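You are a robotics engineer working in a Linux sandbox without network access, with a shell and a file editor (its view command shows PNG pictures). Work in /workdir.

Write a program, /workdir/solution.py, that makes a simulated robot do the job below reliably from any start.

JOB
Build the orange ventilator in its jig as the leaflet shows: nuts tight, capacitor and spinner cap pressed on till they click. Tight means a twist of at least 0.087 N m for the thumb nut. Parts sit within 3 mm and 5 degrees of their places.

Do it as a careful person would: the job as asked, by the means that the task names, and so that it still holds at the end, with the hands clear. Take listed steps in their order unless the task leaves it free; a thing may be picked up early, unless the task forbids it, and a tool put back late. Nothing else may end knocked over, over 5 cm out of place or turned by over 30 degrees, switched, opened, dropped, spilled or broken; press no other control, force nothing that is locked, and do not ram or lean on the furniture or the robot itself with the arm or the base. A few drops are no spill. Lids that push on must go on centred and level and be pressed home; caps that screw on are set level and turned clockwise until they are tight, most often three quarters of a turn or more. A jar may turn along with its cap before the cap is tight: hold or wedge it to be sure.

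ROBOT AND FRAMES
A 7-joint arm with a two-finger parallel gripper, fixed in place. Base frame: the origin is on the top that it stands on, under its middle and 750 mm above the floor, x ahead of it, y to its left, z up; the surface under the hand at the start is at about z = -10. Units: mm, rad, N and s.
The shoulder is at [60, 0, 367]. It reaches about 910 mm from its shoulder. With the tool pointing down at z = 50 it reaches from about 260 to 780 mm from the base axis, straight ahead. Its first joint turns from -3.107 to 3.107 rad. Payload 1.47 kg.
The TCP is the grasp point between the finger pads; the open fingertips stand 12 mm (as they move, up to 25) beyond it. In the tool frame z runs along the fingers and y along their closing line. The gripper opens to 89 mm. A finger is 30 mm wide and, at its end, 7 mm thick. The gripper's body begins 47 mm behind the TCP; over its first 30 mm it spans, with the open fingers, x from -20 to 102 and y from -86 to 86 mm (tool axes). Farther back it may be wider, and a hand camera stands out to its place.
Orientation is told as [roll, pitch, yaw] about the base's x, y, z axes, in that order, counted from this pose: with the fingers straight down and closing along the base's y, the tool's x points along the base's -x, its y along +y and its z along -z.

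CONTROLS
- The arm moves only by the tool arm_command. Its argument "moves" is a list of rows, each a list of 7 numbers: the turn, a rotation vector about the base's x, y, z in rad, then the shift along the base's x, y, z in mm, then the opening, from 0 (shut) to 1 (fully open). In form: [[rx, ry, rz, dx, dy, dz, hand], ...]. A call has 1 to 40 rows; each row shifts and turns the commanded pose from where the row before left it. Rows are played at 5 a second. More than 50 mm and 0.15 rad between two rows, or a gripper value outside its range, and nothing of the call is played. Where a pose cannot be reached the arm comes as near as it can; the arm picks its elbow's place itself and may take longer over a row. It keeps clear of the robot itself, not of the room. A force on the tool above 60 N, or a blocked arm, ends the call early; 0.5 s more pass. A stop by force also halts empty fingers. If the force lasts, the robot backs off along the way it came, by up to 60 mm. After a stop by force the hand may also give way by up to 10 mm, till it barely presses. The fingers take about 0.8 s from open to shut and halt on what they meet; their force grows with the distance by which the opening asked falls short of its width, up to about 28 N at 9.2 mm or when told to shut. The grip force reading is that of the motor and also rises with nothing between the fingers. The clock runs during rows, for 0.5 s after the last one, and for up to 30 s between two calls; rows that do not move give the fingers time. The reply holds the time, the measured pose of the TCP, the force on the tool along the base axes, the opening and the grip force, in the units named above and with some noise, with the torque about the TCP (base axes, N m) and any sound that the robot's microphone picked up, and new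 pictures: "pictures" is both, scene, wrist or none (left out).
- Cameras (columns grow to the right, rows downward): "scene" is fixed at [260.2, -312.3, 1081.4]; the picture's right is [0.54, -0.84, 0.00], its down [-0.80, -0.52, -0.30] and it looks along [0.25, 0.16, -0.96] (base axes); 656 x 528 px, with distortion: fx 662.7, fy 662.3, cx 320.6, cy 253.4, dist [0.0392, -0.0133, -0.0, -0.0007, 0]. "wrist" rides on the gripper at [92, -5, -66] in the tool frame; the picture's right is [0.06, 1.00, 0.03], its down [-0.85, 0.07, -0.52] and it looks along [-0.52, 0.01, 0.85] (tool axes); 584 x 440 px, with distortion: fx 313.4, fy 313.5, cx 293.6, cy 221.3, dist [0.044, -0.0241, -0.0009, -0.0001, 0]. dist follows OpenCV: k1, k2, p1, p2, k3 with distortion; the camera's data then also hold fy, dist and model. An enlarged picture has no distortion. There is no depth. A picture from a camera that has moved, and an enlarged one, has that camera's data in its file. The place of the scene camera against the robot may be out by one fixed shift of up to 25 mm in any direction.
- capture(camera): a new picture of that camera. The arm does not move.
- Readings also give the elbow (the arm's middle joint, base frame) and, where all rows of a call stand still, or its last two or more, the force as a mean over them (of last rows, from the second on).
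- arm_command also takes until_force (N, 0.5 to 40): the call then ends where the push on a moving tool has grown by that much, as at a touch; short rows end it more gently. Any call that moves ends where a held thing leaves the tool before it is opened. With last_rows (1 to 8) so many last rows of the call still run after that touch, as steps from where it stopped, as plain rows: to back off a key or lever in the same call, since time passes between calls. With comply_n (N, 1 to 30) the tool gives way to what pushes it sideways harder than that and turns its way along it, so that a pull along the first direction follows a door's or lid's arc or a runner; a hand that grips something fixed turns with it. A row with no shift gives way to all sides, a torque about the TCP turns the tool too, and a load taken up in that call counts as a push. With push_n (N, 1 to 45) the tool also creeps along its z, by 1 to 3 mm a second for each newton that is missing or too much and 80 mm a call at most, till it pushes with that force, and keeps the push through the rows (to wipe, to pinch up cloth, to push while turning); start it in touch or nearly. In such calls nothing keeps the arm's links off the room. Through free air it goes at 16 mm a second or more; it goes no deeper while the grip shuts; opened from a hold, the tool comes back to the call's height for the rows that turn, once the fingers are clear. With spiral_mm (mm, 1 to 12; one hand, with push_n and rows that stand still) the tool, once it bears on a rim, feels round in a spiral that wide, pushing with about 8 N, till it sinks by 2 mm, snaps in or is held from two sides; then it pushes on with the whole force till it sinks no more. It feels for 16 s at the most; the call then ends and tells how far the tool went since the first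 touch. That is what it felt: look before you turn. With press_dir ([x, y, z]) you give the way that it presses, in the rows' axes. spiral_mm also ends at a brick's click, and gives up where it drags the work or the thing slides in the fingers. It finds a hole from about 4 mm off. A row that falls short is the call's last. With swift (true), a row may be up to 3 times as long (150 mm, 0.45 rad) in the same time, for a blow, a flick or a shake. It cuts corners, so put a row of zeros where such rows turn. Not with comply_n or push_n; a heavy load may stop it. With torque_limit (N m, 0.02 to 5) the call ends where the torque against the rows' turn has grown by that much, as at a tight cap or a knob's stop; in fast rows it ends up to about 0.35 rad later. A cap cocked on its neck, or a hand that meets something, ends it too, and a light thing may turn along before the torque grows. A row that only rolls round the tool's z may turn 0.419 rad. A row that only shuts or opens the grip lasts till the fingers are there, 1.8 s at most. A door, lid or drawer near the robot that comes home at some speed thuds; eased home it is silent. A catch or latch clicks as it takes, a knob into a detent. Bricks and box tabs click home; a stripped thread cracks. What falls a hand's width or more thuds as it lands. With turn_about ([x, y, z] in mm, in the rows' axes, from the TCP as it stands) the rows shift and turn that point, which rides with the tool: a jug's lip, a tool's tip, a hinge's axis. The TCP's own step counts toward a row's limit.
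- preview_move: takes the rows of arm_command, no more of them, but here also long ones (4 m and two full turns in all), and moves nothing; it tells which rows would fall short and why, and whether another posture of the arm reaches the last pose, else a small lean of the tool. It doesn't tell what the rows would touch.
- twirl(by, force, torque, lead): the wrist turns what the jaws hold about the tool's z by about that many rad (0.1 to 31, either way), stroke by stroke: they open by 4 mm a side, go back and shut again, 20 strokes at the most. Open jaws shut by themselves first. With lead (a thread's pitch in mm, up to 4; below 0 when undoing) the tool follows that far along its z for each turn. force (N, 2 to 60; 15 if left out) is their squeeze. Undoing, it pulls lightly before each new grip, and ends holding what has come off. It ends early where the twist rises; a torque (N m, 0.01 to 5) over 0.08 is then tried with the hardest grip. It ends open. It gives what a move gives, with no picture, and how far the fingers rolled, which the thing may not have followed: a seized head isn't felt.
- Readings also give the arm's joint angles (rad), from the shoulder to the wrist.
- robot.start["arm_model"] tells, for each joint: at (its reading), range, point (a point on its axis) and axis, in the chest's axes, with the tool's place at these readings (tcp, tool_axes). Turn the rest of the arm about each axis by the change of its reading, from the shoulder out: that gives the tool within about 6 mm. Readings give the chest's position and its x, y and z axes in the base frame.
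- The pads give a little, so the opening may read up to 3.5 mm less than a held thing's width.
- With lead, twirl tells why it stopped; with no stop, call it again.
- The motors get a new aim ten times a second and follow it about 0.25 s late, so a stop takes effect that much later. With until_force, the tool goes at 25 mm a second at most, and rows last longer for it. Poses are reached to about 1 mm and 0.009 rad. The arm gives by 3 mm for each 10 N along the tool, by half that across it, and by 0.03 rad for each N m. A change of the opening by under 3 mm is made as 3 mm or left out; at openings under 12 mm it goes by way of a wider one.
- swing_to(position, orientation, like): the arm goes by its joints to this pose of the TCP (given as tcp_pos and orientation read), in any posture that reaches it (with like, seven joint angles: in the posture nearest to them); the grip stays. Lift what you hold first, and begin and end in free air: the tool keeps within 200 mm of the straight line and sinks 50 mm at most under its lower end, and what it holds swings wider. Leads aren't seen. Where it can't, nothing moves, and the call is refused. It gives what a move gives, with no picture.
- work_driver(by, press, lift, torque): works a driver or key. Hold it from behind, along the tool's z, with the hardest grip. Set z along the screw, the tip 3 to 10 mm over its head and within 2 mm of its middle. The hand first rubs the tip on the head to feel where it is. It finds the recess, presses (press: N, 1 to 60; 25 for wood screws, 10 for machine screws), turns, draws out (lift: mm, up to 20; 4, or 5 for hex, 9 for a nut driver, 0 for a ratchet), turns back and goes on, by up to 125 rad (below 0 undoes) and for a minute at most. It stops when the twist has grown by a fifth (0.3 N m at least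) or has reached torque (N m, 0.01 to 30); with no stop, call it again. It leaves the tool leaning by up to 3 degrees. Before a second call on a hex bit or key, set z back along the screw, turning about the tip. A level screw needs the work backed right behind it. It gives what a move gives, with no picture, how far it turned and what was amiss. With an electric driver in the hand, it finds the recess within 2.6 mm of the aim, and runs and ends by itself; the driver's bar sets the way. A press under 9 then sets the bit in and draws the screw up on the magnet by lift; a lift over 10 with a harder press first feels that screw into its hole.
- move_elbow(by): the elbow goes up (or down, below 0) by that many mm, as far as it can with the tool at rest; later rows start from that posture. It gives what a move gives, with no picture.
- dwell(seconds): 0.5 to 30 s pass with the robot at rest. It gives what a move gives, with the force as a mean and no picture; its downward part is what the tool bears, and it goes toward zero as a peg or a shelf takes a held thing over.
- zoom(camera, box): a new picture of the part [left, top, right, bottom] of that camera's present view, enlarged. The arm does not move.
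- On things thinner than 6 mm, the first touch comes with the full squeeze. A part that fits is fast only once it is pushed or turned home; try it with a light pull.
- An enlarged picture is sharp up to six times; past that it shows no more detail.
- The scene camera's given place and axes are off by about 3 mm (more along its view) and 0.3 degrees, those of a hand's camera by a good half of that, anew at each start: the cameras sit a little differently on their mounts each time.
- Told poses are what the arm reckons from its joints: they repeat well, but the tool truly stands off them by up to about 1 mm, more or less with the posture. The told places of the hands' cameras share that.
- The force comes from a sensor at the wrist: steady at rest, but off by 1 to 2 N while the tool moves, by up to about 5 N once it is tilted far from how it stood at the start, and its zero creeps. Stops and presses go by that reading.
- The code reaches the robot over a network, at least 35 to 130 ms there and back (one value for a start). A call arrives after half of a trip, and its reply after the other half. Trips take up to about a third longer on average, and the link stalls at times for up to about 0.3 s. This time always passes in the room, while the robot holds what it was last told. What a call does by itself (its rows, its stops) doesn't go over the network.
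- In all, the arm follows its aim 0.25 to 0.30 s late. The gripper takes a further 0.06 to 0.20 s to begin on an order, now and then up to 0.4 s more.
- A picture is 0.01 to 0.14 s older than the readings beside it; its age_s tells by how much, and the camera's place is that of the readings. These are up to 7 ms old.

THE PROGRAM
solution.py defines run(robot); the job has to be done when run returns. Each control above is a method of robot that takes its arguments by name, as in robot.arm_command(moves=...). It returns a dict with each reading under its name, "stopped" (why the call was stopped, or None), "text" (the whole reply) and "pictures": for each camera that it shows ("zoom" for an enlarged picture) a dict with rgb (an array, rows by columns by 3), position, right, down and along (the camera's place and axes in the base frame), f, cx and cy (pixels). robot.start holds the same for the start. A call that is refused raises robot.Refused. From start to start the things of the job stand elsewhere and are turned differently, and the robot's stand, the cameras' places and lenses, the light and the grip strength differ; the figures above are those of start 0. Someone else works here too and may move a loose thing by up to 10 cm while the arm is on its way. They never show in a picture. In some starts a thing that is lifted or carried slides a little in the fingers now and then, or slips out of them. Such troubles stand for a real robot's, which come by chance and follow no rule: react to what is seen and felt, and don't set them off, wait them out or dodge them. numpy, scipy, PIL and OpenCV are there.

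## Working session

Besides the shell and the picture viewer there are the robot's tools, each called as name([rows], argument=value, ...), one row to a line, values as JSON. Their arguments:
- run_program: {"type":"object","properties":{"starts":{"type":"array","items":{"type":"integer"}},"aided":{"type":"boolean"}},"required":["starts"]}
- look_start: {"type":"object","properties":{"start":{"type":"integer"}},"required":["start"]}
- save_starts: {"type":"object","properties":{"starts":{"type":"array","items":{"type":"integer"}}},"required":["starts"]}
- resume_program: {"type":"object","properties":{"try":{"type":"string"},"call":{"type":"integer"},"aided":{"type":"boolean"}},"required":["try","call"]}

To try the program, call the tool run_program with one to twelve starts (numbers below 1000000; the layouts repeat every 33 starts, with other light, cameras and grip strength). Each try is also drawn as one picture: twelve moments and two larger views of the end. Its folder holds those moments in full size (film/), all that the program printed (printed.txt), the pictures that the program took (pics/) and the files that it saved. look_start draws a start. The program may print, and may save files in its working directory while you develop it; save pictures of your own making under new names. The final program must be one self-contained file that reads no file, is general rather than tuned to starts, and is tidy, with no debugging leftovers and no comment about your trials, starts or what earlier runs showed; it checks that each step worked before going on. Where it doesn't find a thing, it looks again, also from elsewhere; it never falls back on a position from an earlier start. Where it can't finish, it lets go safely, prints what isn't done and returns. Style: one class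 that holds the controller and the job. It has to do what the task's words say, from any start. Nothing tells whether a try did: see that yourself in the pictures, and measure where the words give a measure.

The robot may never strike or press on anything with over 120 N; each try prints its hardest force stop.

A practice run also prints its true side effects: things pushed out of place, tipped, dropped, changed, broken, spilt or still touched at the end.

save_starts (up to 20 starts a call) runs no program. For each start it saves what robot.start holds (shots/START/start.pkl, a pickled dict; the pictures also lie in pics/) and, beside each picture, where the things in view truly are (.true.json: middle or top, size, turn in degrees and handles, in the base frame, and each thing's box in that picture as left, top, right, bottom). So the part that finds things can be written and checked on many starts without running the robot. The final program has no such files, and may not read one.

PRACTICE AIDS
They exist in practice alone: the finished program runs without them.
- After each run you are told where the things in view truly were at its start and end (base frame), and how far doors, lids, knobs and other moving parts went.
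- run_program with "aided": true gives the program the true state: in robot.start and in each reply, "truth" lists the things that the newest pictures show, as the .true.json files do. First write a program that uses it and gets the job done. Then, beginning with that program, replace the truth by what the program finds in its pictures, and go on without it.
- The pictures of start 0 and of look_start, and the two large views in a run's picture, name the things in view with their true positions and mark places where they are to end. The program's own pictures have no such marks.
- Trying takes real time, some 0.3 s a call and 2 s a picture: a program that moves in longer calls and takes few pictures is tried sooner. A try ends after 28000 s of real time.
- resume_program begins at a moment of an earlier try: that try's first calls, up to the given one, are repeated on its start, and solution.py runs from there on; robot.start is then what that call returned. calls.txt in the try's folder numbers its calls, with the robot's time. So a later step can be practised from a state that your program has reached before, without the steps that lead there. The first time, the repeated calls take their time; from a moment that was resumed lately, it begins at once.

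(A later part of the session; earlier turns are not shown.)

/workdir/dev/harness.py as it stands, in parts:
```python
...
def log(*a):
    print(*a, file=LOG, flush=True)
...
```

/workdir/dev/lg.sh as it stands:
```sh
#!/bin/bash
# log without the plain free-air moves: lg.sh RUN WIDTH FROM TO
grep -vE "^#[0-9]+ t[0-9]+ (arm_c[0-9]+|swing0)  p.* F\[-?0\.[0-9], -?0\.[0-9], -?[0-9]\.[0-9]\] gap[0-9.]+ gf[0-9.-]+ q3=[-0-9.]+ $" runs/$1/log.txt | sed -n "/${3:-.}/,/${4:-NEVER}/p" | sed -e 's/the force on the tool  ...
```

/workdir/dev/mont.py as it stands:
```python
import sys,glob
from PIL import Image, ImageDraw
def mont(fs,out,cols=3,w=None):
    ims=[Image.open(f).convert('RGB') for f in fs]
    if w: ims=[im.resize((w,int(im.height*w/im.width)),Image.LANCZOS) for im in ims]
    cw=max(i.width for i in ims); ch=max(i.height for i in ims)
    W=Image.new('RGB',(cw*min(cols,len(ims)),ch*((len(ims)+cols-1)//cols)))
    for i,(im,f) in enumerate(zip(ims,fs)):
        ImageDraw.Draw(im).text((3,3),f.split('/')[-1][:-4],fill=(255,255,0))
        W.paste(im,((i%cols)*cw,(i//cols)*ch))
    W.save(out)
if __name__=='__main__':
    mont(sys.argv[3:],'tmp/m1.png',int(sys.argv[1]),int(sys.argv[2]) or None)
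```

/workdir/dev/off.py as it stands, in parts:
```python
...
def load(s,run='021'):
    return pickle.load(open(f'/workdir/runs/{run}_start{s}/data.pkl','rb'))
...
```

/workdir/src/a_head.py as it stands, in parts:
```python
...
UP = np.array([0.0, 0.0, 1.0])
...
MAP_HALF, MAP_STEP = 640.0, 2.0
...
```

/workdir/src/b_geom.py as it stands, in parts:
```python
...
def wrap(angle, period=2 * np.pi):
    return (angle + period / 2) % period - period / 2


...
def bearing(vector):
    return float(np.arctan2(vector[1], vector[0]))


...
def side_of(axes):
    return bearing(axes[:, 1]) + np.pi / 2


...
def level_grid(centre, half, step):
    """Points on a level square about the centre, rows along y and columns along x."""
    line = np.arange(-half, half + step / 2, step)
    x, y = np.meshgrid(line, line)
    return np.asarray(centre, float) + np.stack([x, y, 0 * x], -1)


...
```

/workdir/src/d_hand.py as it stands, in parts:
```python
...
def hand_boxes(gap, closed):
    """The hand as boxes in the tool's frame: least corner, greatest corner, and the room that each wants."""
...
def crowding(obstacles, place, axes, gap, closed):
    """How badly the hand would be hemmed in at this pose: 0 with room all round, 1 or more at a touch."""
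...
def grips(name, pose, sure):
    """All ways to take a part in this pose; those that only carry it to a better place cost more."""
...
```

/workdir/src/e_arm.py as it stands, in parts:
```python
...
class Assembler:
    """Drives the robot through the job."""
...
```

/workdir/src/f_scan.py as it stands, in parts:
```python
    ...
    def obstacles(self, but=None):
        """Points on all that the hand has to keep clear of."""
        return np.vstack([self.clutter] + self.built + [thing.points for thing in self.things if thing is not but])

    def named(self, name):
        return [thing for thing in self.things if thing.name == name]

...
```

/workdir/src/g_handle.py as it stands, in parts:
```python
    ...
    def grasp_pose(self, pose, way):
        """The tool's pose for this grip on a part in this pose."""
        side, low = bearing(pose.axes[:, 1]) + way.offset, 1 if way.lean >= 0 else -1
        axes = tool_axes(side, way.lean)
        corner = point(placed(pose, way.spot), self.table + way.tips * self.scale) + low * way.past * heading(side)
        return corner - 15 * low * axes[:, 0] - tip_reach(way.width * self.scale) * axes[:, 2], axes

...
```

```bash
cd /workdir && dev/lg.sh 026_start8 170 "STEP 0" | grep -v "^ id\|check_load.*m0\.[0-9]* moved \[[-0. 0-9]*\] s" | cut -c1-160 | sed -e 's/ r\[[^]]*\]//' -e 's/ gf[-0-9.]*//' | head -120
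```

```text
== STEP 0 capacitor
 f4 measure capacitor m0.85 moved [ 0.71 -0.69 0. ] turn [-0. 0. -0.2] s1.053 true-est [-0.4 0.6 0.8] tilt 90 foot -7.0
#70 t88 arm_c6 {uf4.0} p[457.1,61.1,20.8] e[-0.1,-0.9,0.2] F[-0.1,0.1,-0.2] gap46.8 q3=-0.1 
 f5 take capacitor m0.72 moved [-0.38 0.17 0. ] turn [ 0. 0. -0.1] s1.052 true-est [-0. 0.4 0.8] tilt 90 foot -7.0
 took capacitor off -90 lean -0.96 tips 1.5 pitch 0.0 gap 35.5 held [ 2.67 -0.36 37.95]
 f7 check_load capacitor m0.61 moved [ 0.18 -2.17 -0.01] turn [-3.3 0. 0. ] s1.052 true-est [-0. -0.2 -0.3] tilt 3 foot 10.0
#81 t110 arm_c8 {uf2.5} p[117.0,376.2,26.5] e[0.5,0.5,5.0] F[0.0,0.0,0.3] gap35.2 q3=0.0 stopped in row 8: F
 f8 measure capacitor m0.88 moved [1.1 1.01 0. ] s1.050 true-est [-0.2 0. -0.4] tilt 0 foot -7.0
#89 t121 arm_c6 {uf4.0} p[117.6,361.9,26.9] e[0.3,-0.3,-0.8] F[-0.1,0.0,0.0] gap47.2 q3=0.0 
 f9 take capacitor m0.61 moved [ 0.19 -0.41 0. ] turn [ 0. 0. -0.1] s1.048 true-est [-0.4 0.4 -0.4] tilt 0 foot -7.0
 took capacitor off -90 lean 0.00 tips 10.0 pitch None gap 35.2 held [-5.42 -0.21 34.47]
 f11 check_load capacitor m0.70 moved [-0.03 0.12 -0.04] turn [-1. 0.1 0. ] s1.048 true-est [-1. -0.3 0.2] tilt 0 foot 49.0
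 f12 sight_seat m0.45 moved [-0.41 -3.53 0. ] s1.043 
#100 t136 arm_c6 {uf5.0} p[510.4,137.8,66.5] e[0.0,-0.1,8.8] F[-0.7,0.5,2.0] gap35.2 q3=0.0 stopped in row 5: F
#102 t139 arm_c6 {uf5.0} p[512.0,137.6,66.6] e[0.5,-0.2,8.9] F[0.4,-0.2,0.8] gap35.2 q3=0.0 stopped in row 5: F
#104 t141 arm_c6 {uf5.0} p[510.1,140.5,62.0] e[0.7,1.8,4.3] F[0.3,2.3,1.5] gap35.2 q3=-0.0 stopped in row 6: F
 put capacitor foot 33.5 (home 33.4) aside [-0.11 2.74]
#112 t154 arm_c8 {uf2.0} p[512.4,144.3,77.6] e[1.3,0.3,5.8] F[0.1,0.1,0.2] gap0.0 q3=0.1 stopped in row 8: F
#114 t156 arm_c3 p[512.8,144.2,77.5] e[0.3,-0.1,-0.1] F[-1.3,-0.7,7.6] gap0.0 q3=0.1 
#115 t157 arm_c3 p[513.2,144.1,77.3] e[0.4,-0.1,-0.2] F[-2.8,-1.3,11.6] gap0.0 q3=0.1 
#116 t159 arm_c3 p[513.2,144.1,77.2] e[0.0,0.0,-0.1] F[-2.8,-1.4,15.3] gap0.0 q3=0.1 
#117 t160 arm_c3 p[513.8,143.8,76.8] e[0.6,-0.3,-0.4] F[-2.8,-2.3,17.2] gap0.0 q3=0.1 
#118 t161 arm_c3 p[513.8,143.7,76.7] e[0.0,-0.1,-0.1] F[-3.6,-1.9,20.7] gap0.0 q3=0.1 
#119 t162 arm_c3 p[513.7,143.5,76.6] e[-0.1,-0.2,-0.1] F[-3.6,-1.9,23.9] gap0.0 q3=0.1 
#120 t164 arm_c3 p[513.7,143.4,76.5] e[0.0,-0.1,-0.1] F[-4.0,-1.4,27.5] gap0.0 q3=0.1 
#121 t165 arm_c3 p[513.6,143.3,76.3] e[-0.1,-0.1,-0.2] F[-3.5,-1.3,30.7] gap0.0 q3=0.1 
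#122 t166 arm_c3 p[513.4,143.6,76.1] e[-0.2,0.3,-0.2] F[-4.7,-1.8,34.2] gap0.0 q3=0.1 
#123 t168 arm_c3 p[511.0,131.7,67.0] e[-2.4,-11.9,-9.1] F[-1.2,-0.8,3.1] gap0.0 q3=0.1 heard: snap | stops so far: 1,the hardest at 60 N | s
#124 t169 arm_c6 p[510.0,132.5,113.5] e[-1.0,0.8,-0.5] F[0.0,-0.1,-0.2] gap0.0 q3=0.2 stops so far: 1,the hardest at 60 N
#125 t171 arm_c1 p[510.4,132.1,113.2] e[0.4,-0.4,-0.3] F[-0.4,-0.2,0.0] gap49.6 q3=0.2 stops so far: 1,the hardest at 60 N
 f13 seen_seated capacitor m0.40 moved [-0.11 0.16 0.3 ] s1.043 true-est [-0.9 3.9 -1.5] tilt 0 foot 26.0
== state 1 at call 126
#127 t172 arm_c1 p[510.2,132.6,154.4] e[-0.2,0.5,-0.2] F[-0.4,-0.2,-0.3] gap88.8 q3=0.2 stops so far: 1,the hardest at 60 N
#128 t177 arm_c19 p[486.6,213.8,160.6] e[0.6,-0.9,0.3] F[-0.4,-0.1,-0.2] gap88.8 q3=0.6 stops so far: 1,the hardest at 60 N
#129 t178 swing0 p[486.4,214.6,160.7] e[-0.2,0.8,0.1] F[-0.6,-0.3,-0.2] gap88.8 q3=0.0 stops so far: 1,the hardest at 60 N
#130 t180 arm_c2 p[485.9,214.3,160.0] e[-0.1,-0.4,-0.3] F[-0.5,-0.3,-0.1] gap88.8 q3=0.0 stops so far: 1,the hardest at 60 N
 peek f14
== STEP 1 bush
#132 t183 arm_c14 p[639.9,65.3,247.9] e[0.7,-0.1,0.0] F[-0.4,-0.3,-0.1] gap88.8 q3=-0.0 stops so far: 1,the hardest at 60 N
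#133 t184 arm_c2 p[639.8,65.8,247.9] e[0.6,0.4,0.0] F[-0.5,0.2,0.0] gap88.8 q3=-0.0 stops so far: 1,the hardest at 60 N
#137 t191 arm_c22 p[648.1,105.8,152.4] e[-0.5,0.7,0.2] F[-0.4,-0.2,-0.2] gap61.6 q3=-0.5 stops so far: 1,the hardest at 60 N
#138 t192 arm_c2 p[648.5,105.7,164.1] e[0.4,-0.1,-0.2] F[-0.4,-0.2,-0.2] gap61.6 q3=-0.5 stops so far: 1,the hardest at 60 N
#139 t193 swing0 p[648.5,106.0,163.9] e[0.0,0.3,-0.2] F[-0.3,0.0,-0.4] gap61.6 q3=-0.0 stops so far: 1,the hardest at 60 N
#140 t195 arm_c3 p[648.2,105.4,70.0] e[-0.4,0.3,-0.1] F[-0.6,-0.1,-0.1] gap61.6 q3=-0.0 stops so far: 1,the hardest at 60 N
 f15 measure bush m0.86 moved [-0.45 -0.63 0. ] s1.049 true-est [-0.1 0.5 0.6] tilt 0 foot -7.0
#142 t196 arm_c3 p[648.2,104.3,40.3] e[0.1,-0.2,0.2] F[-0.6,0.0,-0.3] gap33.6 q3=-0.0 stops so far: 1,the hardest at 60 N
#143 t197 arm_c4 {uf4.0} p[648.3,104.3,24.7] e[0.2,-0.2,-0.5] F[-0.6,-0.1,-0.1] gap33.6 q3=-0.0 stops so far: 1,the hardest at 60 N
#144 t199 arm_c1 p[648.4,104.3,25.0] e[0.1,0.0,0.3] F[-0.4,-0.1,0.0] gap21.1 q3=-0.0 stops so far: 1,the hardest at 60 N
 f16 take bush m0.77 moved [-0.37 -0.57 0. ] s1.050 true-est [0.2 0.1 0.5] tilt 0 foot -7.0
#146 t200 arm_c2 p[647.8,105.0,40.0] e[-0.6,0.7,0.0] F[-0.4,-0.2,-0.7] gap21.1 q3=-0.0 stops so far: 1,the hardest at 60 N
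 took bush off -90 lean 0.00 tips 6.8 pitch None gap 21.1 held [-0.58 0.29 32.37]
#147 t201 arm_c3 p[647.8,104.8,164.6] e[0.0,-0.2,0.8] F[-0.6,-0.1,-0.5] gap21.1 q3=-0.0 stops so far: 1,the hardest at 60 N
#148 t203 arm_c4 p[518.2,203.8,163.4] e[0.5,-0.6,-0.4] F[-0.3,-0.5,-0.1] gap21.1 q3=0.0 stops so far: 1,the hardest at 60 N
#149 t204 arm_c3 p[517.4,205.2,70.8] e[-0.3,0.8,-0.2] F[-0.5,-0.4,-0.8] gap21.1 q3=0.0 stops so far: 1,the hardest at 60 N
 f18 check_load bush m0.69 moved [-0.07 0.3 0.15] turn [0.1 1.4 0. ] s1.050 true-est [ 0.2 -0.2 0.6] tilt 0 foot 39.0
 f19 sight_seat m0.43 moved [-0.83 3.37 0. ] s1.043 
#152 t206 arm_c4 p[516.4,207.6,56.3] e[0.3,0.0,0.0] F[-0.8,-0.2,-0.4] gap21.1 q3=0.0 stops so far: 1,the hardest at 60 N
#153 t208 arm_c6 {uf6.0} p[516.4,207.4,46.7] e[0.3,-0.2,3.9] F[-0.6,-0.3,0.1] gap21.1 q3=0.0 stops so far: 1,the hardest at 60 N | stopped in ro
 put bush foot 20.9 (home 21.2) aside [ 0.22 -0.19]
#154 t209 arm_c1 p[516.4,207.4,46.6] e[0.0,0.0,-0.1] F[-0.5,-0.1,-0.3] gap29.2 q3=0.0 stops so far: 1,the hardest at 60 N
#155 t210 arm_c3 p[515.8,207.1,71.4] e[-0.6,-0.3,-0.2] F[-0.5,-0.3,-0.2] gap29.2 q3=0.0 stops so far: 1,the hardest at 60 N
 f20 seen_seated bush m0.72 moved [ 1.08 -0.45 0.22] s1.043 true-est [-0.3 -0.1 -0.7] tilt 0 foot 14.0
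== state 2 at call 156
== STEP 2 stator
#157 t211 arm_c2 p[515.7,207.6,156.9] e[-0.1,0.5,-0.1] F[-0.8,-0.4,-0.4] gap88.8 q3=0.0 stops so far: 1,the hardest at 60 N
#158 t217 arm_c24 p[348.2,170.1,249.5] e[-0.8,-0.1,1.6] F[-0.4,-0.3,-0.2] gap88.8 q3=0.1 stops so far: 1,the hardest at 60 N
#159 t218 arm_c2 p[349.7,171.3,247.0] e[0.7,1.1,-0.9] F[-0.7,-0.1,0.0] gap88.8 q3=0.1 stops so far: 1,the hardest at 60 N
#161 t223 arm_c16 p[356.8,209.2,143.6] e[-1.5,-0.8,-0.2] F[-0.7,-0.6,-0.2] gap88.8 q3=0.6 stops so far: 1,the hardest at 60 N
#162 t224 swing0 p[356.3,209.8,143.7] e[-0.5,0.6,0.1] F[-0.3,-0.4,0.0] gap88.8 q3=0.2 stops so far: 1,the hardest at 60 N
#163 t226 arm_c3 p[358.9,210.2,86.8] e[0.6,0.2,-0.1] F[-0.6,-0.2,-0.2] gap88.8 q3=0.2 stops so far: 1,the hardest at 60 N
 f21 measure stator m0.64 moved [ 0.83 -0.45 0. ] s1.035 true-est [-1.2 -0.6 -0.3] tilt 0 foot -7.0
#165 t227 arm_c3 p[358.8,209.3,56.6] e[-0.4,-0.3,-0.3] F[-0.4,-0.3,-0.1] gap86.0 q3=0.1 stops so far: 1,the hardest at 60 N
#166 t229 arm_c5 {uf4.0} p[359.0,209.3,40.3] e[-0.2,-0.3,0.3] F[-0.6,-0.3,-0.1] gap86.0 q3=0.1 stops so far: 1,the hardest at 60 N
#167 t230 arm_c1 p[359.0,209.2,40.2] e[0.0,-0.1,-0.1] F[-1.5,-0.9,3.9] gap72.5 q3=0.1 stops so far: 1,the hardest at 60 N
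 f22 take stator m0.54 moved [-0.22 -0.73 0. ] s1.050 true-est [-1. 0.2 -0.5] tilt 0 foot -7.0
#169 t232 arm_c2 p[359.2,209.2,55.1] e[0.2,0.0,-0.1] F[-0.4,-0.4,-6.6] gap72.5 q3=0.1 stops so far: 1,the hardest at 60 N
 took stator off -60 lean 0.00 tips 28.6 pitch None gap 72.5 held [-0.08 0.2 47.57]
#170 t234 arm_c3 p[360.0,208.8,179.2] e[0.8,-0.4,0.1] F[-0.3,-0.4,-6.6] gap72.5 q3=0.2 stops so far: 1,the hardest at 60 N
#171 t236 arm_c5 p[515.2,208.3,179.8] e[-1.2,0.5,0.8] F[-0.5,-0.3,-6.6] gap72.5 q3=0.1 stops so far: 1,the hardest at 60 N
#172 t237 arm_c3 p[516.7,207.6,112.8] e[0.3,-0.2,-0.4] F[-0.6,-0.2,-6.5] gap72.5 q3=0.1 stops so far: 1,the hardest at 60 N
 f24 check_load stator m0.58 moved [-2.31 0.22 -3.91] turn [ 0.2 2.1 -0. ] s1.050 true-est [1.2 0.6 0.8] tilt 1 foot 61.0
 f25 sight_seat m0.34 moved [0.34 0.08 0. ] s1.043 
#175 t239 arm_c4 p[517.1,208.1,102.7] e[-0.1,0.3,0.1] F[-0.4,-0.2,-6.4] gap72.5 q3=0.1 stops so far: 1,the hardest at 60 N
#176 t243 arm_c14 {uf10.0} p[517.4,207.8,75.1] e[0.2,-0.0,5.6] F[-0.5,0.0,-5.0] gap72.5 q3=0.1 stops so far: 1,the hardest at 60 N | stopped in
 put stator foot 29.7 (home 28.3) aside [ 0. -0.06]
#177 t244 arm_c1 p[517.4,207.6,75.0] e[0.0,-0.2,-0.1] F[-0.3,-0.4,0.0] gap80.0 q3=0.1 stops so far: 1,the hardest at 60 N
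#178 t246 arm_c3 p[517.4,207.6,99.5] e[0.0,0.0,-0.5] F[-0.3,-0.3,-0.4] gap80.0 q3=0.1 stops so far: 1,the hardest at 60 N
 f26 seen_seated stator m0.61 moved [ 1. -0.37 -0.81] s1.043 true-est [-0.5 0.8 0.9] tilt 0 foot 22.0
== state 3 at call 179
== STEP 3 rotor
#180 t247 arm_c1 p[517.3,207.1,147.9] e[-0.1,-0.5,0.2] F[-0.3,-0.2,0.1] gap88.8 q3=0.1 stops so far: 1,the hardest at 60 N
#181 t254 arm_c24 p[258.1,311.5,247.9] e[1.0,1.0,0.0] F[-0.5,-0.1,-0.1] gap88.8 q3=0.1 stops so far: 1,the hardest at 60 N
#182 t254 arm_c2 p[257.4,310.3,247.9] e[0.3,-0.2,0.0] F[-0.6,0.1,0.0] gap88.8 q3=0.1 stops so far: 1,the hardest at 60 N
#184 t257 arm_c6 p[268.6,372.1,144.9] e[-0.0,-0.5,-0.9] F[-0.6,-0.3,0.0] gap84.0 q3=0.3 stops so far: 1,the hardest at 60 N
#185 t258 arm_c2 p[269.2,373.0,102.4] e[0.6,0.4,0.6] F[-0.3,-0.5,0.2] gap84.0 q3=0.2 stops so far: 1,the hardest at 60 N
 f27 measure rotor m0.72 moved [-0.18 -0.38 0. ] turn [-0. -0. -0.3] s1.032 true-est [-0.5 -0.5 -0.4] tilt 102 foot -30.0
#187 t259 arm_c3 p[267.8,371.1,71.8] e[-0.8,-0.9,-0.0] F[-0.3,-0.6,0.0] gap55.9 q3=0.2 stops so far: 1,the hardest at 60 N
#188 t262 arm_c11 {uf4.0} p[269.5,372.4,23.8] e[0.9,0.4,0.1] F[-0.4,-0.1,-0.2] gap55.9 q3=0.1 stops so far: 1,the hardest at 60 N
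#189 t264 arm_c1 p[269.6,372.6,24.1] e[0.1,0.2,0.3] F[-0.3,0.1,0.0] gap42.4 q3=0.1 stops so far: 1,the hardest at 60 N
 f28 take rotor m0.74 moved [1.03 0.61 0. ] turn [ 0. -0. -0.1] s1.031 true-est [-0.5 -1.1 -0.4] tilt 102 foot -30.0
#191 t265 arm_c2 p[268.1,372.3,39.2] e[-1.5,-0.3,0.1] F[-0.5,-0.5,-4.1] gap42.4 q3=0.1 stops so far: 1,the hardest at 60 N
 took rotor off -90 lean 0.00 tips 7.0 pitch 1.7807963267948965 gap 42.4 held [-22.17 0.01 3.02]
#192 t269 arm_c3 p[267.9,371.5,161.5] e[-0.2,-0.8,-0.9] F[-0.5,-0.5,-4.7] gap42.4 q3=0.3 stops so far: 1,the hardest at 60 N
#193 t271 arm_c8 p[182.8,432.5,162.9] e[0.9,0.7,0.3] F[-0.6,-0.4,-4.3] gap42.4 q3=0.5 stops so far: 1,the hardest at 60 N
#194 t272 swing0 p[183.0,432.1,162.9] e[0.2,-0.4,0.0] F[-0.4,-0.4,-4.4] gap42.4 q3=-0.0 stops so far: 1,the hardest at 60 N
#195 t274 arm_c4 p[182.0,431.4,41.5] e[0.1,-0.4,-0.3] F[-0.6,0.0,-4.0] gap42.4 q3=-0.0 stops so far: 1,the hardest at 60 N
 f30 check_load rotor m0.75 moved [-0.24 0.28 0.26] turn [-0.1 -0.1 0. ] s1.031 true-est [ 0.7 -0.8 -0.8] tilt 102 foot -12.0
#197 t275 arm_c2 p[181.3,432.5,35.6] e[-0.6,0.7,-0.2] F[-0.4,-0.3,-4.1] gap42.4 q3=-0.0 stops so far: 1,the hardest at 60 N
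#198 t277 arm_c8 {uf2.5} p[182.4,432.3,23.9] e[0.5,0.5,5.1] F[-0.6,-0.3,-3.1] gap42.4 q3=-0.0 stops so far: 1,the hardest at 60 N | stopped in
#199 t278 arm_c1 p[182.4,432.3,23.9] e[0.0,0.0,0.0] F[-0.5,-0.2,0.0] gap50.9 q3=-0.0 stops so far: 1,the hardest at 60 N
#200 t280 arm_c3 p[182.2,431.2,48.6] e[-0.2,-1.1,-0.3] F[-0.2,-0.3,0.1] gap50.9 q3=-0.0 stops so far: 1,the hardest at 60 N
#201 t281 arm_c3 p[182.2,431.2,154.8] e[0.0,0.0,0.4] F[-0.5,-0.1,-0.1] gap50.9 q3=0.0 stops so far: 1,the hardest at 60 N
#202 t291 arm_c40 p[144.5,457.9,157.4] e[6.0,-5.5,2.0] F[-0.3,0.0,0.2] gap50.9 q3=0.2 stops so far: 1,the hardest at 60 N
#203 t293 arm_c8 p[136.1,463.5,155.7] e[-8.4,5.6,-1.7] F[0.0,0.0,-0.1] gap50.9 q3=0.1 stops so far: 1,the hardest at 60 N
#204 t294 arm_c3 p[139.5,464.1,101.6] e[1.0,0.7,-0.8] F[-0.3,-0.4,0.1] gap50.9 q3=0.1 stops so far: 1,the hardest at 60 N
 f31 measure rotor m0.63 moved [1.05 0.07 0. ] s1.037 true-est [ 0.8 -0.2 0. ] tilt 102 foot -30.0
#206 t296 arm_c3 p[138.9,463.0,73.2] e[-0.3,-0.6,0.8] F[-0.3,-0.2,0.1] gap21.6 q3=0.1 stops so far: 1,the hardest at 60 N
#207 t299 arm_c12 {uf4.0} p[139.6,464.4,20.6] e[0.4,0.8,-0.2] F[-0.3,0.3,0.0] gap21.6 q3=0.1 stops so far: 1,the hardest at 60 N
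#208 t300 arm_c1 p[139.6,464.3,20.4] e[0.0,-0.1,-0.2] F[-0.5,-0.5,0.1] gap9.6 q3=0.1 stops so far: 1,the hardest at 60 N
 f32 take rotor m0.75 moved [ 0.21 -0.27 0. ] turn [ 0. 0. -0.5] s1.037 true-est [ 0.3 -0.3 0. ] tilt 102 foot -30.0
```

```bash
cd /workdir && python3 dev/mont.py 4 330 runs/026_start0/f0{14,15,16,17}.jpg
```

```text
(no output)
```

View /workdir/tmp/m1.png

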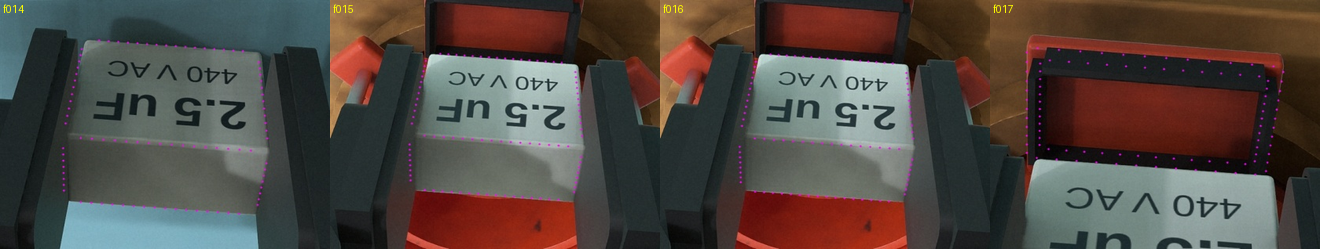

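```bash
cd /workdir && cat > dev/lg.sh <<'EOF'
#!/bin/bash
# compact log: lg.sh RUN WIDTH FROM TO
sed -e 's/stops so far: [0-9]*, the hardest at [0-9]* N[ |]*//' runs/$1/log.txt | grep -vE "^#[0-9]+ t[0-9]+ (arm_c[0-9]+|swing0) +(\{'until_force': 4.0\} )?p.* F\[-?[01]\.[0-9], -?[01]\.[0-9], -?[0-9]\.[0-9]\] gap[0-9.]+ gf[0-9.-]+ q3=[-0-9.]+ *$" | sed -n "/${3:-.}/,/${4:-NEVER}/p" | sed -e 's/the force on the tool changed by as much as was asked.*lies[^|]*/F/' -e "s/{'until_force': /{uf/" -e 's/  */ /g' -e 's/ turn \[ *-\?0\. -\?0\. -\?0\. *\]//' -e 's/ at \[[^]]*\]//' -e 's/, /,/g' -e 's/ r\[[^]]*\]//' -e 's/ gf[-0-9.]*//' -e 's/ s[01]\.[0-9]*//' -e 's/true-est/T/' -e 's/ tilt 0//' -e 's/ foot -\?[0-9.]*$//' -e 's/ moved//' -e 's/stopped in row/st/' -e 's/arm_c/c/' -e 's/ q3=-\?0\.[0-3]//' -e 's/^ //' | cut -c1-${2:-200}
EOF
dev/lg.sh 026_start8 150 "f32 take" | grep -v "^id\|state" | head -75; grep -E "^#21[2-9] " runs/026_start0/log.txt | cut -c1-330
```

```text
f32 take rotor m0.75 [ 0.21 -0.27 0. ] turn [ 0. 0. -0.5] T [ 0.3 -0.3 0. ] tilt 102
took rotor off 90 lean -1.08 tips 2.8 pitch None gap 9.6 held [36.33 0.8 67.46]
f33 check_load rotor m0.54 [-0.01 0.01 0. ] T [-1.1 0.2 -0.9] tilt 1
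f34 check_load rotor m0.71 [-0.23 -0.1 -0.23] turn [-0.3 0.4 0. ] T [-1.3 -0.1 -0.7] tilt 1
f35 sight_seat m0.42 [0.86 0.05 0. ] 
#217 t316 c21 {uf6.0} p[528.9,217.2,92.0] e[-0.1,-0.1,4.3] F[-0.4,-0.6,-2.4] gap9.6 st 21: F
put rotor foot 23.0 (home 22.9) aside [-0.39 -0.2 ]
f36 seen_seated rotor m0.66 [-0.17 -0.13 0.67] T [-1.2 -0.5 -1.1]
== STEP 4 spacer
f37 measure spacer m0.89 [ 0.96 -1.06 0. ] T [-0.5 -0.2 0.4]
f38 take spacer m0.60 [-0.43 0.4 0. ] T [-0.1 0.4 0.5]
took spacer off -45 lean 0.00 tips 6.0 pitch None gap 17.6 held [ 0.15 -0.05 31.87]
f39 check_load spacer m0.32 [0.02 0.02 0. ] T [ 0.3 0.3 -0.3]
f40 check_load spacer m0.59 [ 0.25 0.02 -0.08] turn [ 0.1 -0.2 0. ] T [ 0. 0.3 -0.3]
f41 sight_seat m0.91 [-0.49 -0.3 0. ] 
#241 t354 c34 {uf5.0} p[516.5,207.0,96.6] e[-0.1,-0.3,1.2] F[-0.4,-0.3,0.1] gap17.6 
put spacer foot 69.1 (home 57.4) aside [ 0. -0.17]
f42 seen_seated spacer m0.76 [ 0.39 -0. 0.31] T [-0.3 0.6 -0.7]
== STEP 5 bush
f43 measure bush m0.82 [ 0.33 -1.16 0. ] T [-0.2 0.2 0.5]
f44 take bush m0.82 [-0.27 -0.23 0. ] T [0.1 0.4 0.5]
took bush off -105 lean 0.00 tips 6.8 pitch None gap 21.6 held [-0.17 0.23 32.97]
f45 check_load bush m0.57 [-0.02 -0.01 0. ] T [0. 0.5 0. ]
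f46 check_load bush m0.82 [-0.47 -0.1 -0.19] turn [-0. 0.1 -0. ] T [0.5 0.6 0.2]
f47 sight_seat m0.86 [-0.16 -0.18 0. ] 
#264 t391 c35 {uf5.0} p[517.4,207.8,97.3] e[0.2,0.3,3.5] F[-0.6,-0.5,1.0] gap21.6 st 35: F
put bush foot 68.6 (home 69.2) aside [0.18 0.18]
f48 seen_seated bush m0.63 [ 0.84 0.3 -0.53] T [-0.6 0.5 -0. ]
== STEP 6 front shell
f49 measure front shell m0.83 [ 0.85 -1.76 0. ] turn [ 0. 0. -0.2] T [-0.9 -0. 0.2]
f50 take front shell m0.63 [-0.23 -0.25 0. ] T [-0.7 0.2 0.1]
took front shell off -45 lean 0.00 tips 33.8 pitch None gap 29.5 held [-0.54 0.37 60.27]
f51 check_load front shell m0.18 [-0. 0. 0.] T [-0.2 0.6 -3.6]
f52 check_load front shell m0.48 [-0.59 0.25 -3.18] turn [0.1 0.6 0. ] T [ 0.2 0.4 -0.4]
f53 sight_seat m0.44 [0.63 0.41 0. ] 
#286 t425 c40 {uf12.0} p[518.8,207.7,135.5] e[1.1,0.1,31.0] F[-1.3,-0.6,1.2] gap29.5 st 34: F
#288 t428 c15 {uf12.0} p[519.8,207.9,135.5] e[1.1,0.3,31.0] F[-0.5,-0.6,1.0] gap29.5 st 6: F
#290 t432 c15 {uf12.0} p[516.7,208.0,116.7] e[-0.2,-0.4,12.2] F[-0.5,-0.6,0.9] gap29.5 st 14: F
#292 t435 c7 {uf12.0} p[518.2,207.2,107.8] e[0.4,0.9,3.3] F[-1.7,1.0,3.9] gap29.5 
put front shell foot 49.6 (home 50.4) aside [ 0.28 -0.08]
f54 seen_seated front shell m0.48 [ 0.65 -0.49 0.02] T [-0. -0.1 -0.4]
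== STEP 7 grommet
f55 measure grommet m0.88 [-0.29 -0.91 0. ] T [0.7 0.8 0.5]
f56 take grommet m0.49 [-0.14 -0.19 0. ] T [-0.2 -0.1 0.5]
took grommet off -135 lean 0.00 tips 1.5 pitch None gap 13.9 held [-0.18 0.24 27.27]
f57 check_load grommet m0.46 [-0.03 0.01 0. ] T [ 0.1 0.1 -0.1]
f58 check_load grommet m0.64 [-0.85 0.15 -0.67] turn [-0.1 -1.1 -0. ] T [ 1. -0.1 0.6]
f59 sight_seat m0.79 [0.65 0.25 0. ] 
#315 t466 c14 {uf3.5} p[555.1,165.6,127.3] e[0.4,0.6,24.8] F[-0.4,-0.4,0.9] gap13.9 st 6: F
#317 t468 c13 {uf3.5} p[556.3,164.9,127.8] e[0.6,-0.1,25.3] F[-0.8,-0.1,0.9] gap13.9 st 4: F
#319 t470 c13 {uf3.5} p[554.7,165.8,127.0] e[0.8,0.0,24.5] F[-0.4,-0.5,0.9] gap13.9 st 5: F
#321 t473 c12 {uf3.5} p[556.0,162.7,128.2] e[1.2,-1.0,25.7] F[-0.4,-0.2,1.2] gap13.9 st 4: F
#323 t475 c13 {uf3.5} p[556.1,166.0,127.8] e[0.5,-0.2,25.3] F[-0.7,-0.3,1.0] gap13.9 st 4: F
#325 t479 c13 {uf3.5} p[553.8,165.0,106.6] e[0.6,0.3,4.1] F[-0.6,-0.2,1.4] gap13.9 st 13: F
put grommet foot 82.5 (home 82.6) aside [-0.91 0.01]
f60 seen_seated grommet m0.58 [ 0.21 -0.13 0.46] T [-0.3 0.1 -0.1]
== STEP 8 grommet
f61 measure grommet m0.83 [ 0.02 -0.55 0. ] T [-0.4 -0.3 0.5]
f62 take grommet m0.71 [-0.12 -0.01 0. ] T [-0.3 0.7 0.5]
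took grommet off -90 lean 0.00 tips 1.5 pitch None gap 14.8 held [-0.35 0.22 26.97]
f63 check_load grommet m0.40 [-0.01 0. 0. ] T [-0.7 0.7 -0.4]
f64 check_load grommet m0.69 [-1.22 -0.96 -1.42] turn [ 0.6 -0.7 -0. ] T [0.6 1.7 1. ]
f65 sight_seat m0.68 [-0.81 -0.45 0. ] 
#349 t513 c14 {uf3.5} p[560.9,244.3,126.4] e[-0.8,0.2,23.4] F[-0.4,-1.0,0.7] gap14.8 st 6: F
#351 t515 c12 {uf3.5} p[563.4,244.2,128.0] e[0.7,0.1,25.0] F[-0.5,-0.8,1.1] gap14.8 st 4: F
#353 t518 c13 {uf3.5} p[560.8,244.8,127.3] e[-0.1,-0.1,24.3] F[-0.5,-0.6,0.9] gap14.8 st 5: F
#355 t520 c13 {uf3.5} p[561.4,243.3,126.5] e[-0.5,0.4,23.5] F[-0.9,-0.6,0.9] gap14.8 st 5: F
#357 t522 c12 {uf3.5} p[563.1,245.8,128.2] e[0.5,0.5,25.2] F[-0.7,-0.3,1.3] gap14.8 st 4: F
#359 t527 c13 {uf3.5} p[560.4,243.7,106.5] e[0.2,-0.2,3.5] F[-0.6,-0.9,1.1] gap14.8 st 13: F
put grommet foot 82.0 (home 82.6) aside [-1.3 -0.41]
f66 seen_seated grommet m0.55 [-0.01 0.73 0.53] T [-0. 0.8 -0.2]
== STEP 9 grommet
f67 measure grommet m0.93 [-0.46 -0.51 0. ] T [-0.2 0.5 0.5]
f68 take grommet m0.64 [-0.19 -0.61 0. ] T [0. 0.1 0.5]
took grommet off -90 lean -0.25 tips 1.5 pitch -0.0 gap 14.4 held [-8.12 0.27 28.14]
#212 t301 arm_c13  p[530.2, -410.1, 285.2] e[1.3,1.3,0.5] r[-1,4,-4] F[0.2, -0.1, 0.1] gap89.0 gf0.1 q3=-2.0 
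#213 t303 arm_c3  p[529.6, -411.2, 344.8] e[-0.6,-1.1,-0.4] r[-1,2,2] F[0.0, 0.1, 0.0] gap89.0 gf0.1 q3=-1.8 
#214 t306 swing0  p[529.3, -411.4, 344.3] e[-0.3,-0.2,-0.5] r[-3,-2,1] F[0.3, 0.0, 0.2] gap89.0 gf0.0 q3=-0.1 
#215 t308 arm_c3  p[528.6, -411.0, 285.1] e[-0.3,0.4,0.4] r[-3,-2,0] F[0.0, 0.0, 0.5] gap89.0 gf0.0 q3=-0.0 
#219 t314 arm_c12  p[156.5, -132.2, 285.2] e[19.9,-14.8,0.5] r[-3,-3,-23] F[0.0, 0.2, 0.1] gap89.0 gf0.0 q3=-2.9 out of reach, approached as far as the arm can: row 12 (row 12: the arm would meet the robot's body; short by 24.0 mm and 0.017 rad)
```

```bash
cd /workdir && dev/lg.sh 026_start8 150 "f68 take" | grep -v "^id\|state\|^File\|^ " | head -40; ls runs/026_start8/f*.jpg | tail -1; python3 dev/mont.py 4 330 runs/026_start8/f0{13,14,53,52}.jpg $(ls runs/026_start8/f*.jpg | tail -6 | head -4)
```

```text
f68 take grommet m0.64 [-0.19 -0.61 0. ] T [0. 0.1 0.5]
took grommet off -90 lean -0.25 tips 1.5 pitch -0.0 gap 14.4 held [-8.12 0.27 28.14]
f69 check_load grommet m0.48 [-0. 0. 0.] T [0.2 0.5 0.5]
f70 check_load grommet m0.70 [-0.33 0.32 -0.34] turn [ 0. 0.5 -0. ] T [0.5 0.1 0.8]
#382 t555 c8 {uf2.5} p[591.3,5.0,21.4] e[0.3,-0.5,4.2] F[-0.5,-0.3,1.2] gap14.4 st 8: F
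f71 measure grommet m0.89 [ 1.29 -0.31 0. ] T [-0.1 -0.2 0.5]
f72 take grommet m0.65 [-0.45 0.11 0. ] T [0.3 0.7 0.5]
took grommet off -90 lean 0.00 tips 1.5 pitch None gap 14.4 held [-0.25 0.2 27.27]
f73 check_load grommet m0.50 [-0.02 -0.04 0. ] T [ 0.1 -0.4 0.2]
f74 check_load grommet m0.69 [-0.36 -0.15 -0.3 ] turn [-0.1 -1. 0. ] T [ 0.6 -0.3 0.5]
f75 sight_seat m0.75 [-0.06 -1.09 0. ] 
#400 t577 c14 {uf3.5} p[482.7,250.0,106.8] e[-0.5,0.5,4.6] F[-0.1,-0.3,0.6] gap14.4 st 14: F
put grommet foot 83.1 (home 82.6) aside [-0.46 0.44]
f76 seen_seated grommet m0.79 [0.52 0.51 1.14] T [-0.5 0.3 -0.8]
== STEP 10 grommet
f77 measure grommet m0.92 [-0.14 -0.52 0. ] T [ 0.1 -0.3 0.5]
#413 t598 c5 {uf4.0} p[605.7,204.4,30.3] e[0.2,-0.2,7.2] F[0.3,-1.1,0.8] gap26.4 st 5: F
!! TROUBLE the fingers met something over the grommet
== STEP 10 grommet
f78 measure grommet m0.93 [0.06 0.08 0. ] T [ 0.1 -0.3 0.5]
#424 t615 c5 {uf4.0} p[602.5,211.2,25.7] e[0.8,-0.1,1.9] F[-0.2,-1.1,0.8] gap26.8 st 5: F
!! TROUBLE the fingers met something over the grommet
== STEP 10 grommet
f79 measure grommet m0.94 [ 0.16 -0.14 0. ] T [-0.1 -0.2 0.5]
#435 t632 c5 {uf4.0} p[606.3,203.9,29.5] e[0.5,-0.6,6.4] F[-0.4,-0.8,0.8] gap26.8 st 5: F
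!! TROUBLE the fingers met something over the grommet
== STEP 10 grommet
f80 measure grommet m0.80 [-0.6 -0.01 0. ] T [ 0.5 -0.2 0.5]
#446 t652 c5 {uf4.0} p[601.3,211.2,26.5] e[1.1,0.0,2.8] F[0.0,-0.3,1.2] gap26.8 st 5: F
!! TROUBLE the fingers met something over the grommet
== STEP 10 grommet
f81 measure grommet m0.93 [0.63 0.08 0. ] T [-0.1 -0.3 0.5]
#457 t671 c5 {uf4.0} p[607.2,204.4,28.5] e[1.4,-0.2,5.4] F[0.8,-1.3,1.0] gap26.8 st 5: F
!! TROUBLE the fingers met something over the grommet
Traceback (most recent call last):
f(robot)
~^^^^^^^
steps(a,range(1,11)); peek(a)
~~~~~^^^^^^^^^^^^^^^^^
~~~~~~~~~^^^^^^^^^^^^^^^^
runs/026_start8/f081.jpg
```

View /workdir/tmp/m1.png

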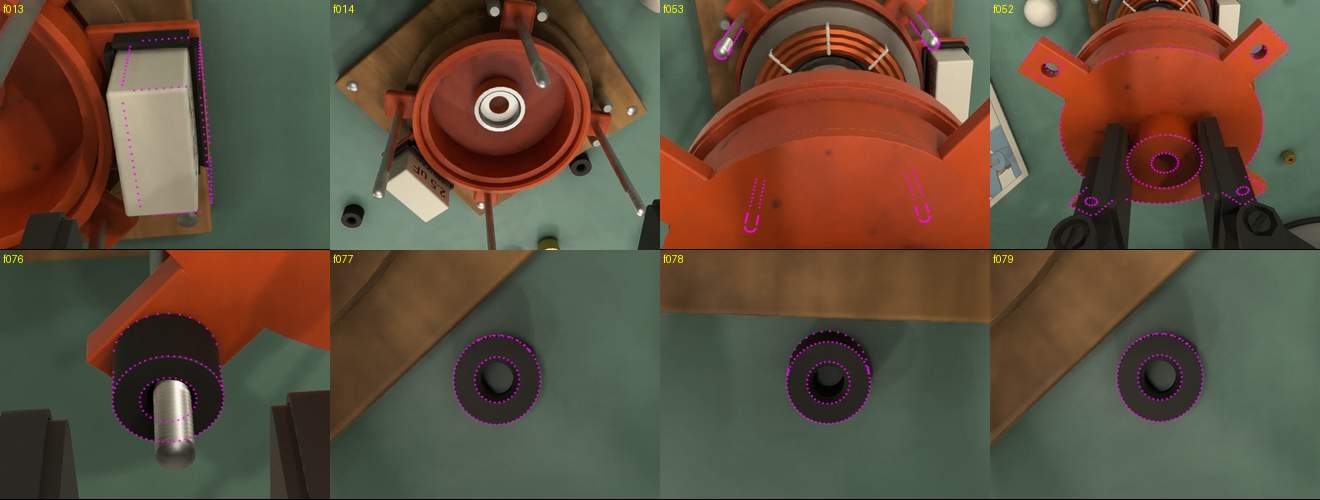

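```bash
cd /workdir && cat >> dev/off.py <<'EOF'
def state(run,tag):
    import gzip
    n,chest,d=pickle.load(gzip.open(f'/workdir/runs/{run}/state_{tag}.pkl','rb'))
    a=Assembler.__new__(Assembler); vars(a).update(d); a.robot=types.SimpleNamespace(start={'chest position':chest})
    a.cells=a.jig.place+level_grid(6*UP,MAP_HALF,MAP_STEP)@a.jig.axes.T; a.cells[...,2]=a.cell0
    return a
EOF
python3 - <<'EOF'
exec(open('/workdir/dev/off.py').read())
a=state('026_start8',10); t=a.named('grommet')[0]; loc=lambda p:(p-a.jig.place)@a.jig.axes
print(loc(t.pose.place), a.scale, len(a.named('grommet')))
for nm,P in (('clutter',a.clutter),('things',np.vstack([x.points for x in a.things if x is not t]))):
    n=P[np.linalg.norm((P-t.pose.place)[:,:2],axis=1)<70]; print(nm,len(n), loc(n).min(0) if len(n) else '', loc(n).max(0) if len(n) else '')
ob=a.obstacles(t); R=[]
for w in grips('grommet',t.pose,True):
    p,ax=a.grasp_pose(t.pose,w); low,high,room=hand_boxes(26.7,14.7)
    L=(ob[np.linalg.norm(ob-p,axis=1)<330]-p)@ax; cl=np.maximum(low[:,None]-L,L-high[:,None]).max(-1).min(1)
    R.append((crowding(ob,p,ax,26.7,14.7)+w.cost, np.degrees(wrap(side_of(ax)-bearing(a.jig.axes[:,0]))),w.lean,w.pitch,cl))
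R.sort(key=lambda r:r[0])
for r in R[:6]+[r for r in R if r[3] is None][:3]: print('%.2f side %.0f lean %.2f'%r[:3],r[3],r[4].round(0))
EOF
```

```text
[-13.52  80.94  -0.  ] 1.0428621143554244 1
clutter 0  
things 0  
1.01 side -84 lean -0.75 -0.0 [33. 25. 26. 26. 32. 60.  3.  6. 11. 13. 27. 22.]
1.15 side -99 lean -0.75 -0.0 [38. 25. 33. 26. 30. 60.  5.  3. 13.  9. 29. 23.]
1.63 side -69 lean -0.75 -0.0 [38. 32. 31. 27. 25. 60.  1.  7.  6. 13. 21. 27.]
1.91 side -114 lean -0.75 -0.0 [34. 22. 29. 24. 28. 65.  7. -0. 14.  5. 29. 15.]
2.78 side -54 lean -0.75 -0.0 [30. 23. 30. 29. 26. 60. -2.  9.  2. 14. 13. 29.]
2.93 side -129 lean -0.75 -0.0 [22. 11. 16. 34. 29. 67. 10. -2. 14.  2. 29. 12.]
4.97 side 96 lean 0.00 None [-1.  5. 16.  9. 50. 29.  2. -1.  2. -1. 19. 15.]
5.88 side 81 lean 0.00 None [ 5.  3. 10.  1. 44. 29. -1.  3. -2.  3. 11. 19.]
9.02 side -99 lean 0.00 None [  5.   3.  10.  57. -15.  29.   3.  -1.   3.  -2.  19.  11.]
```

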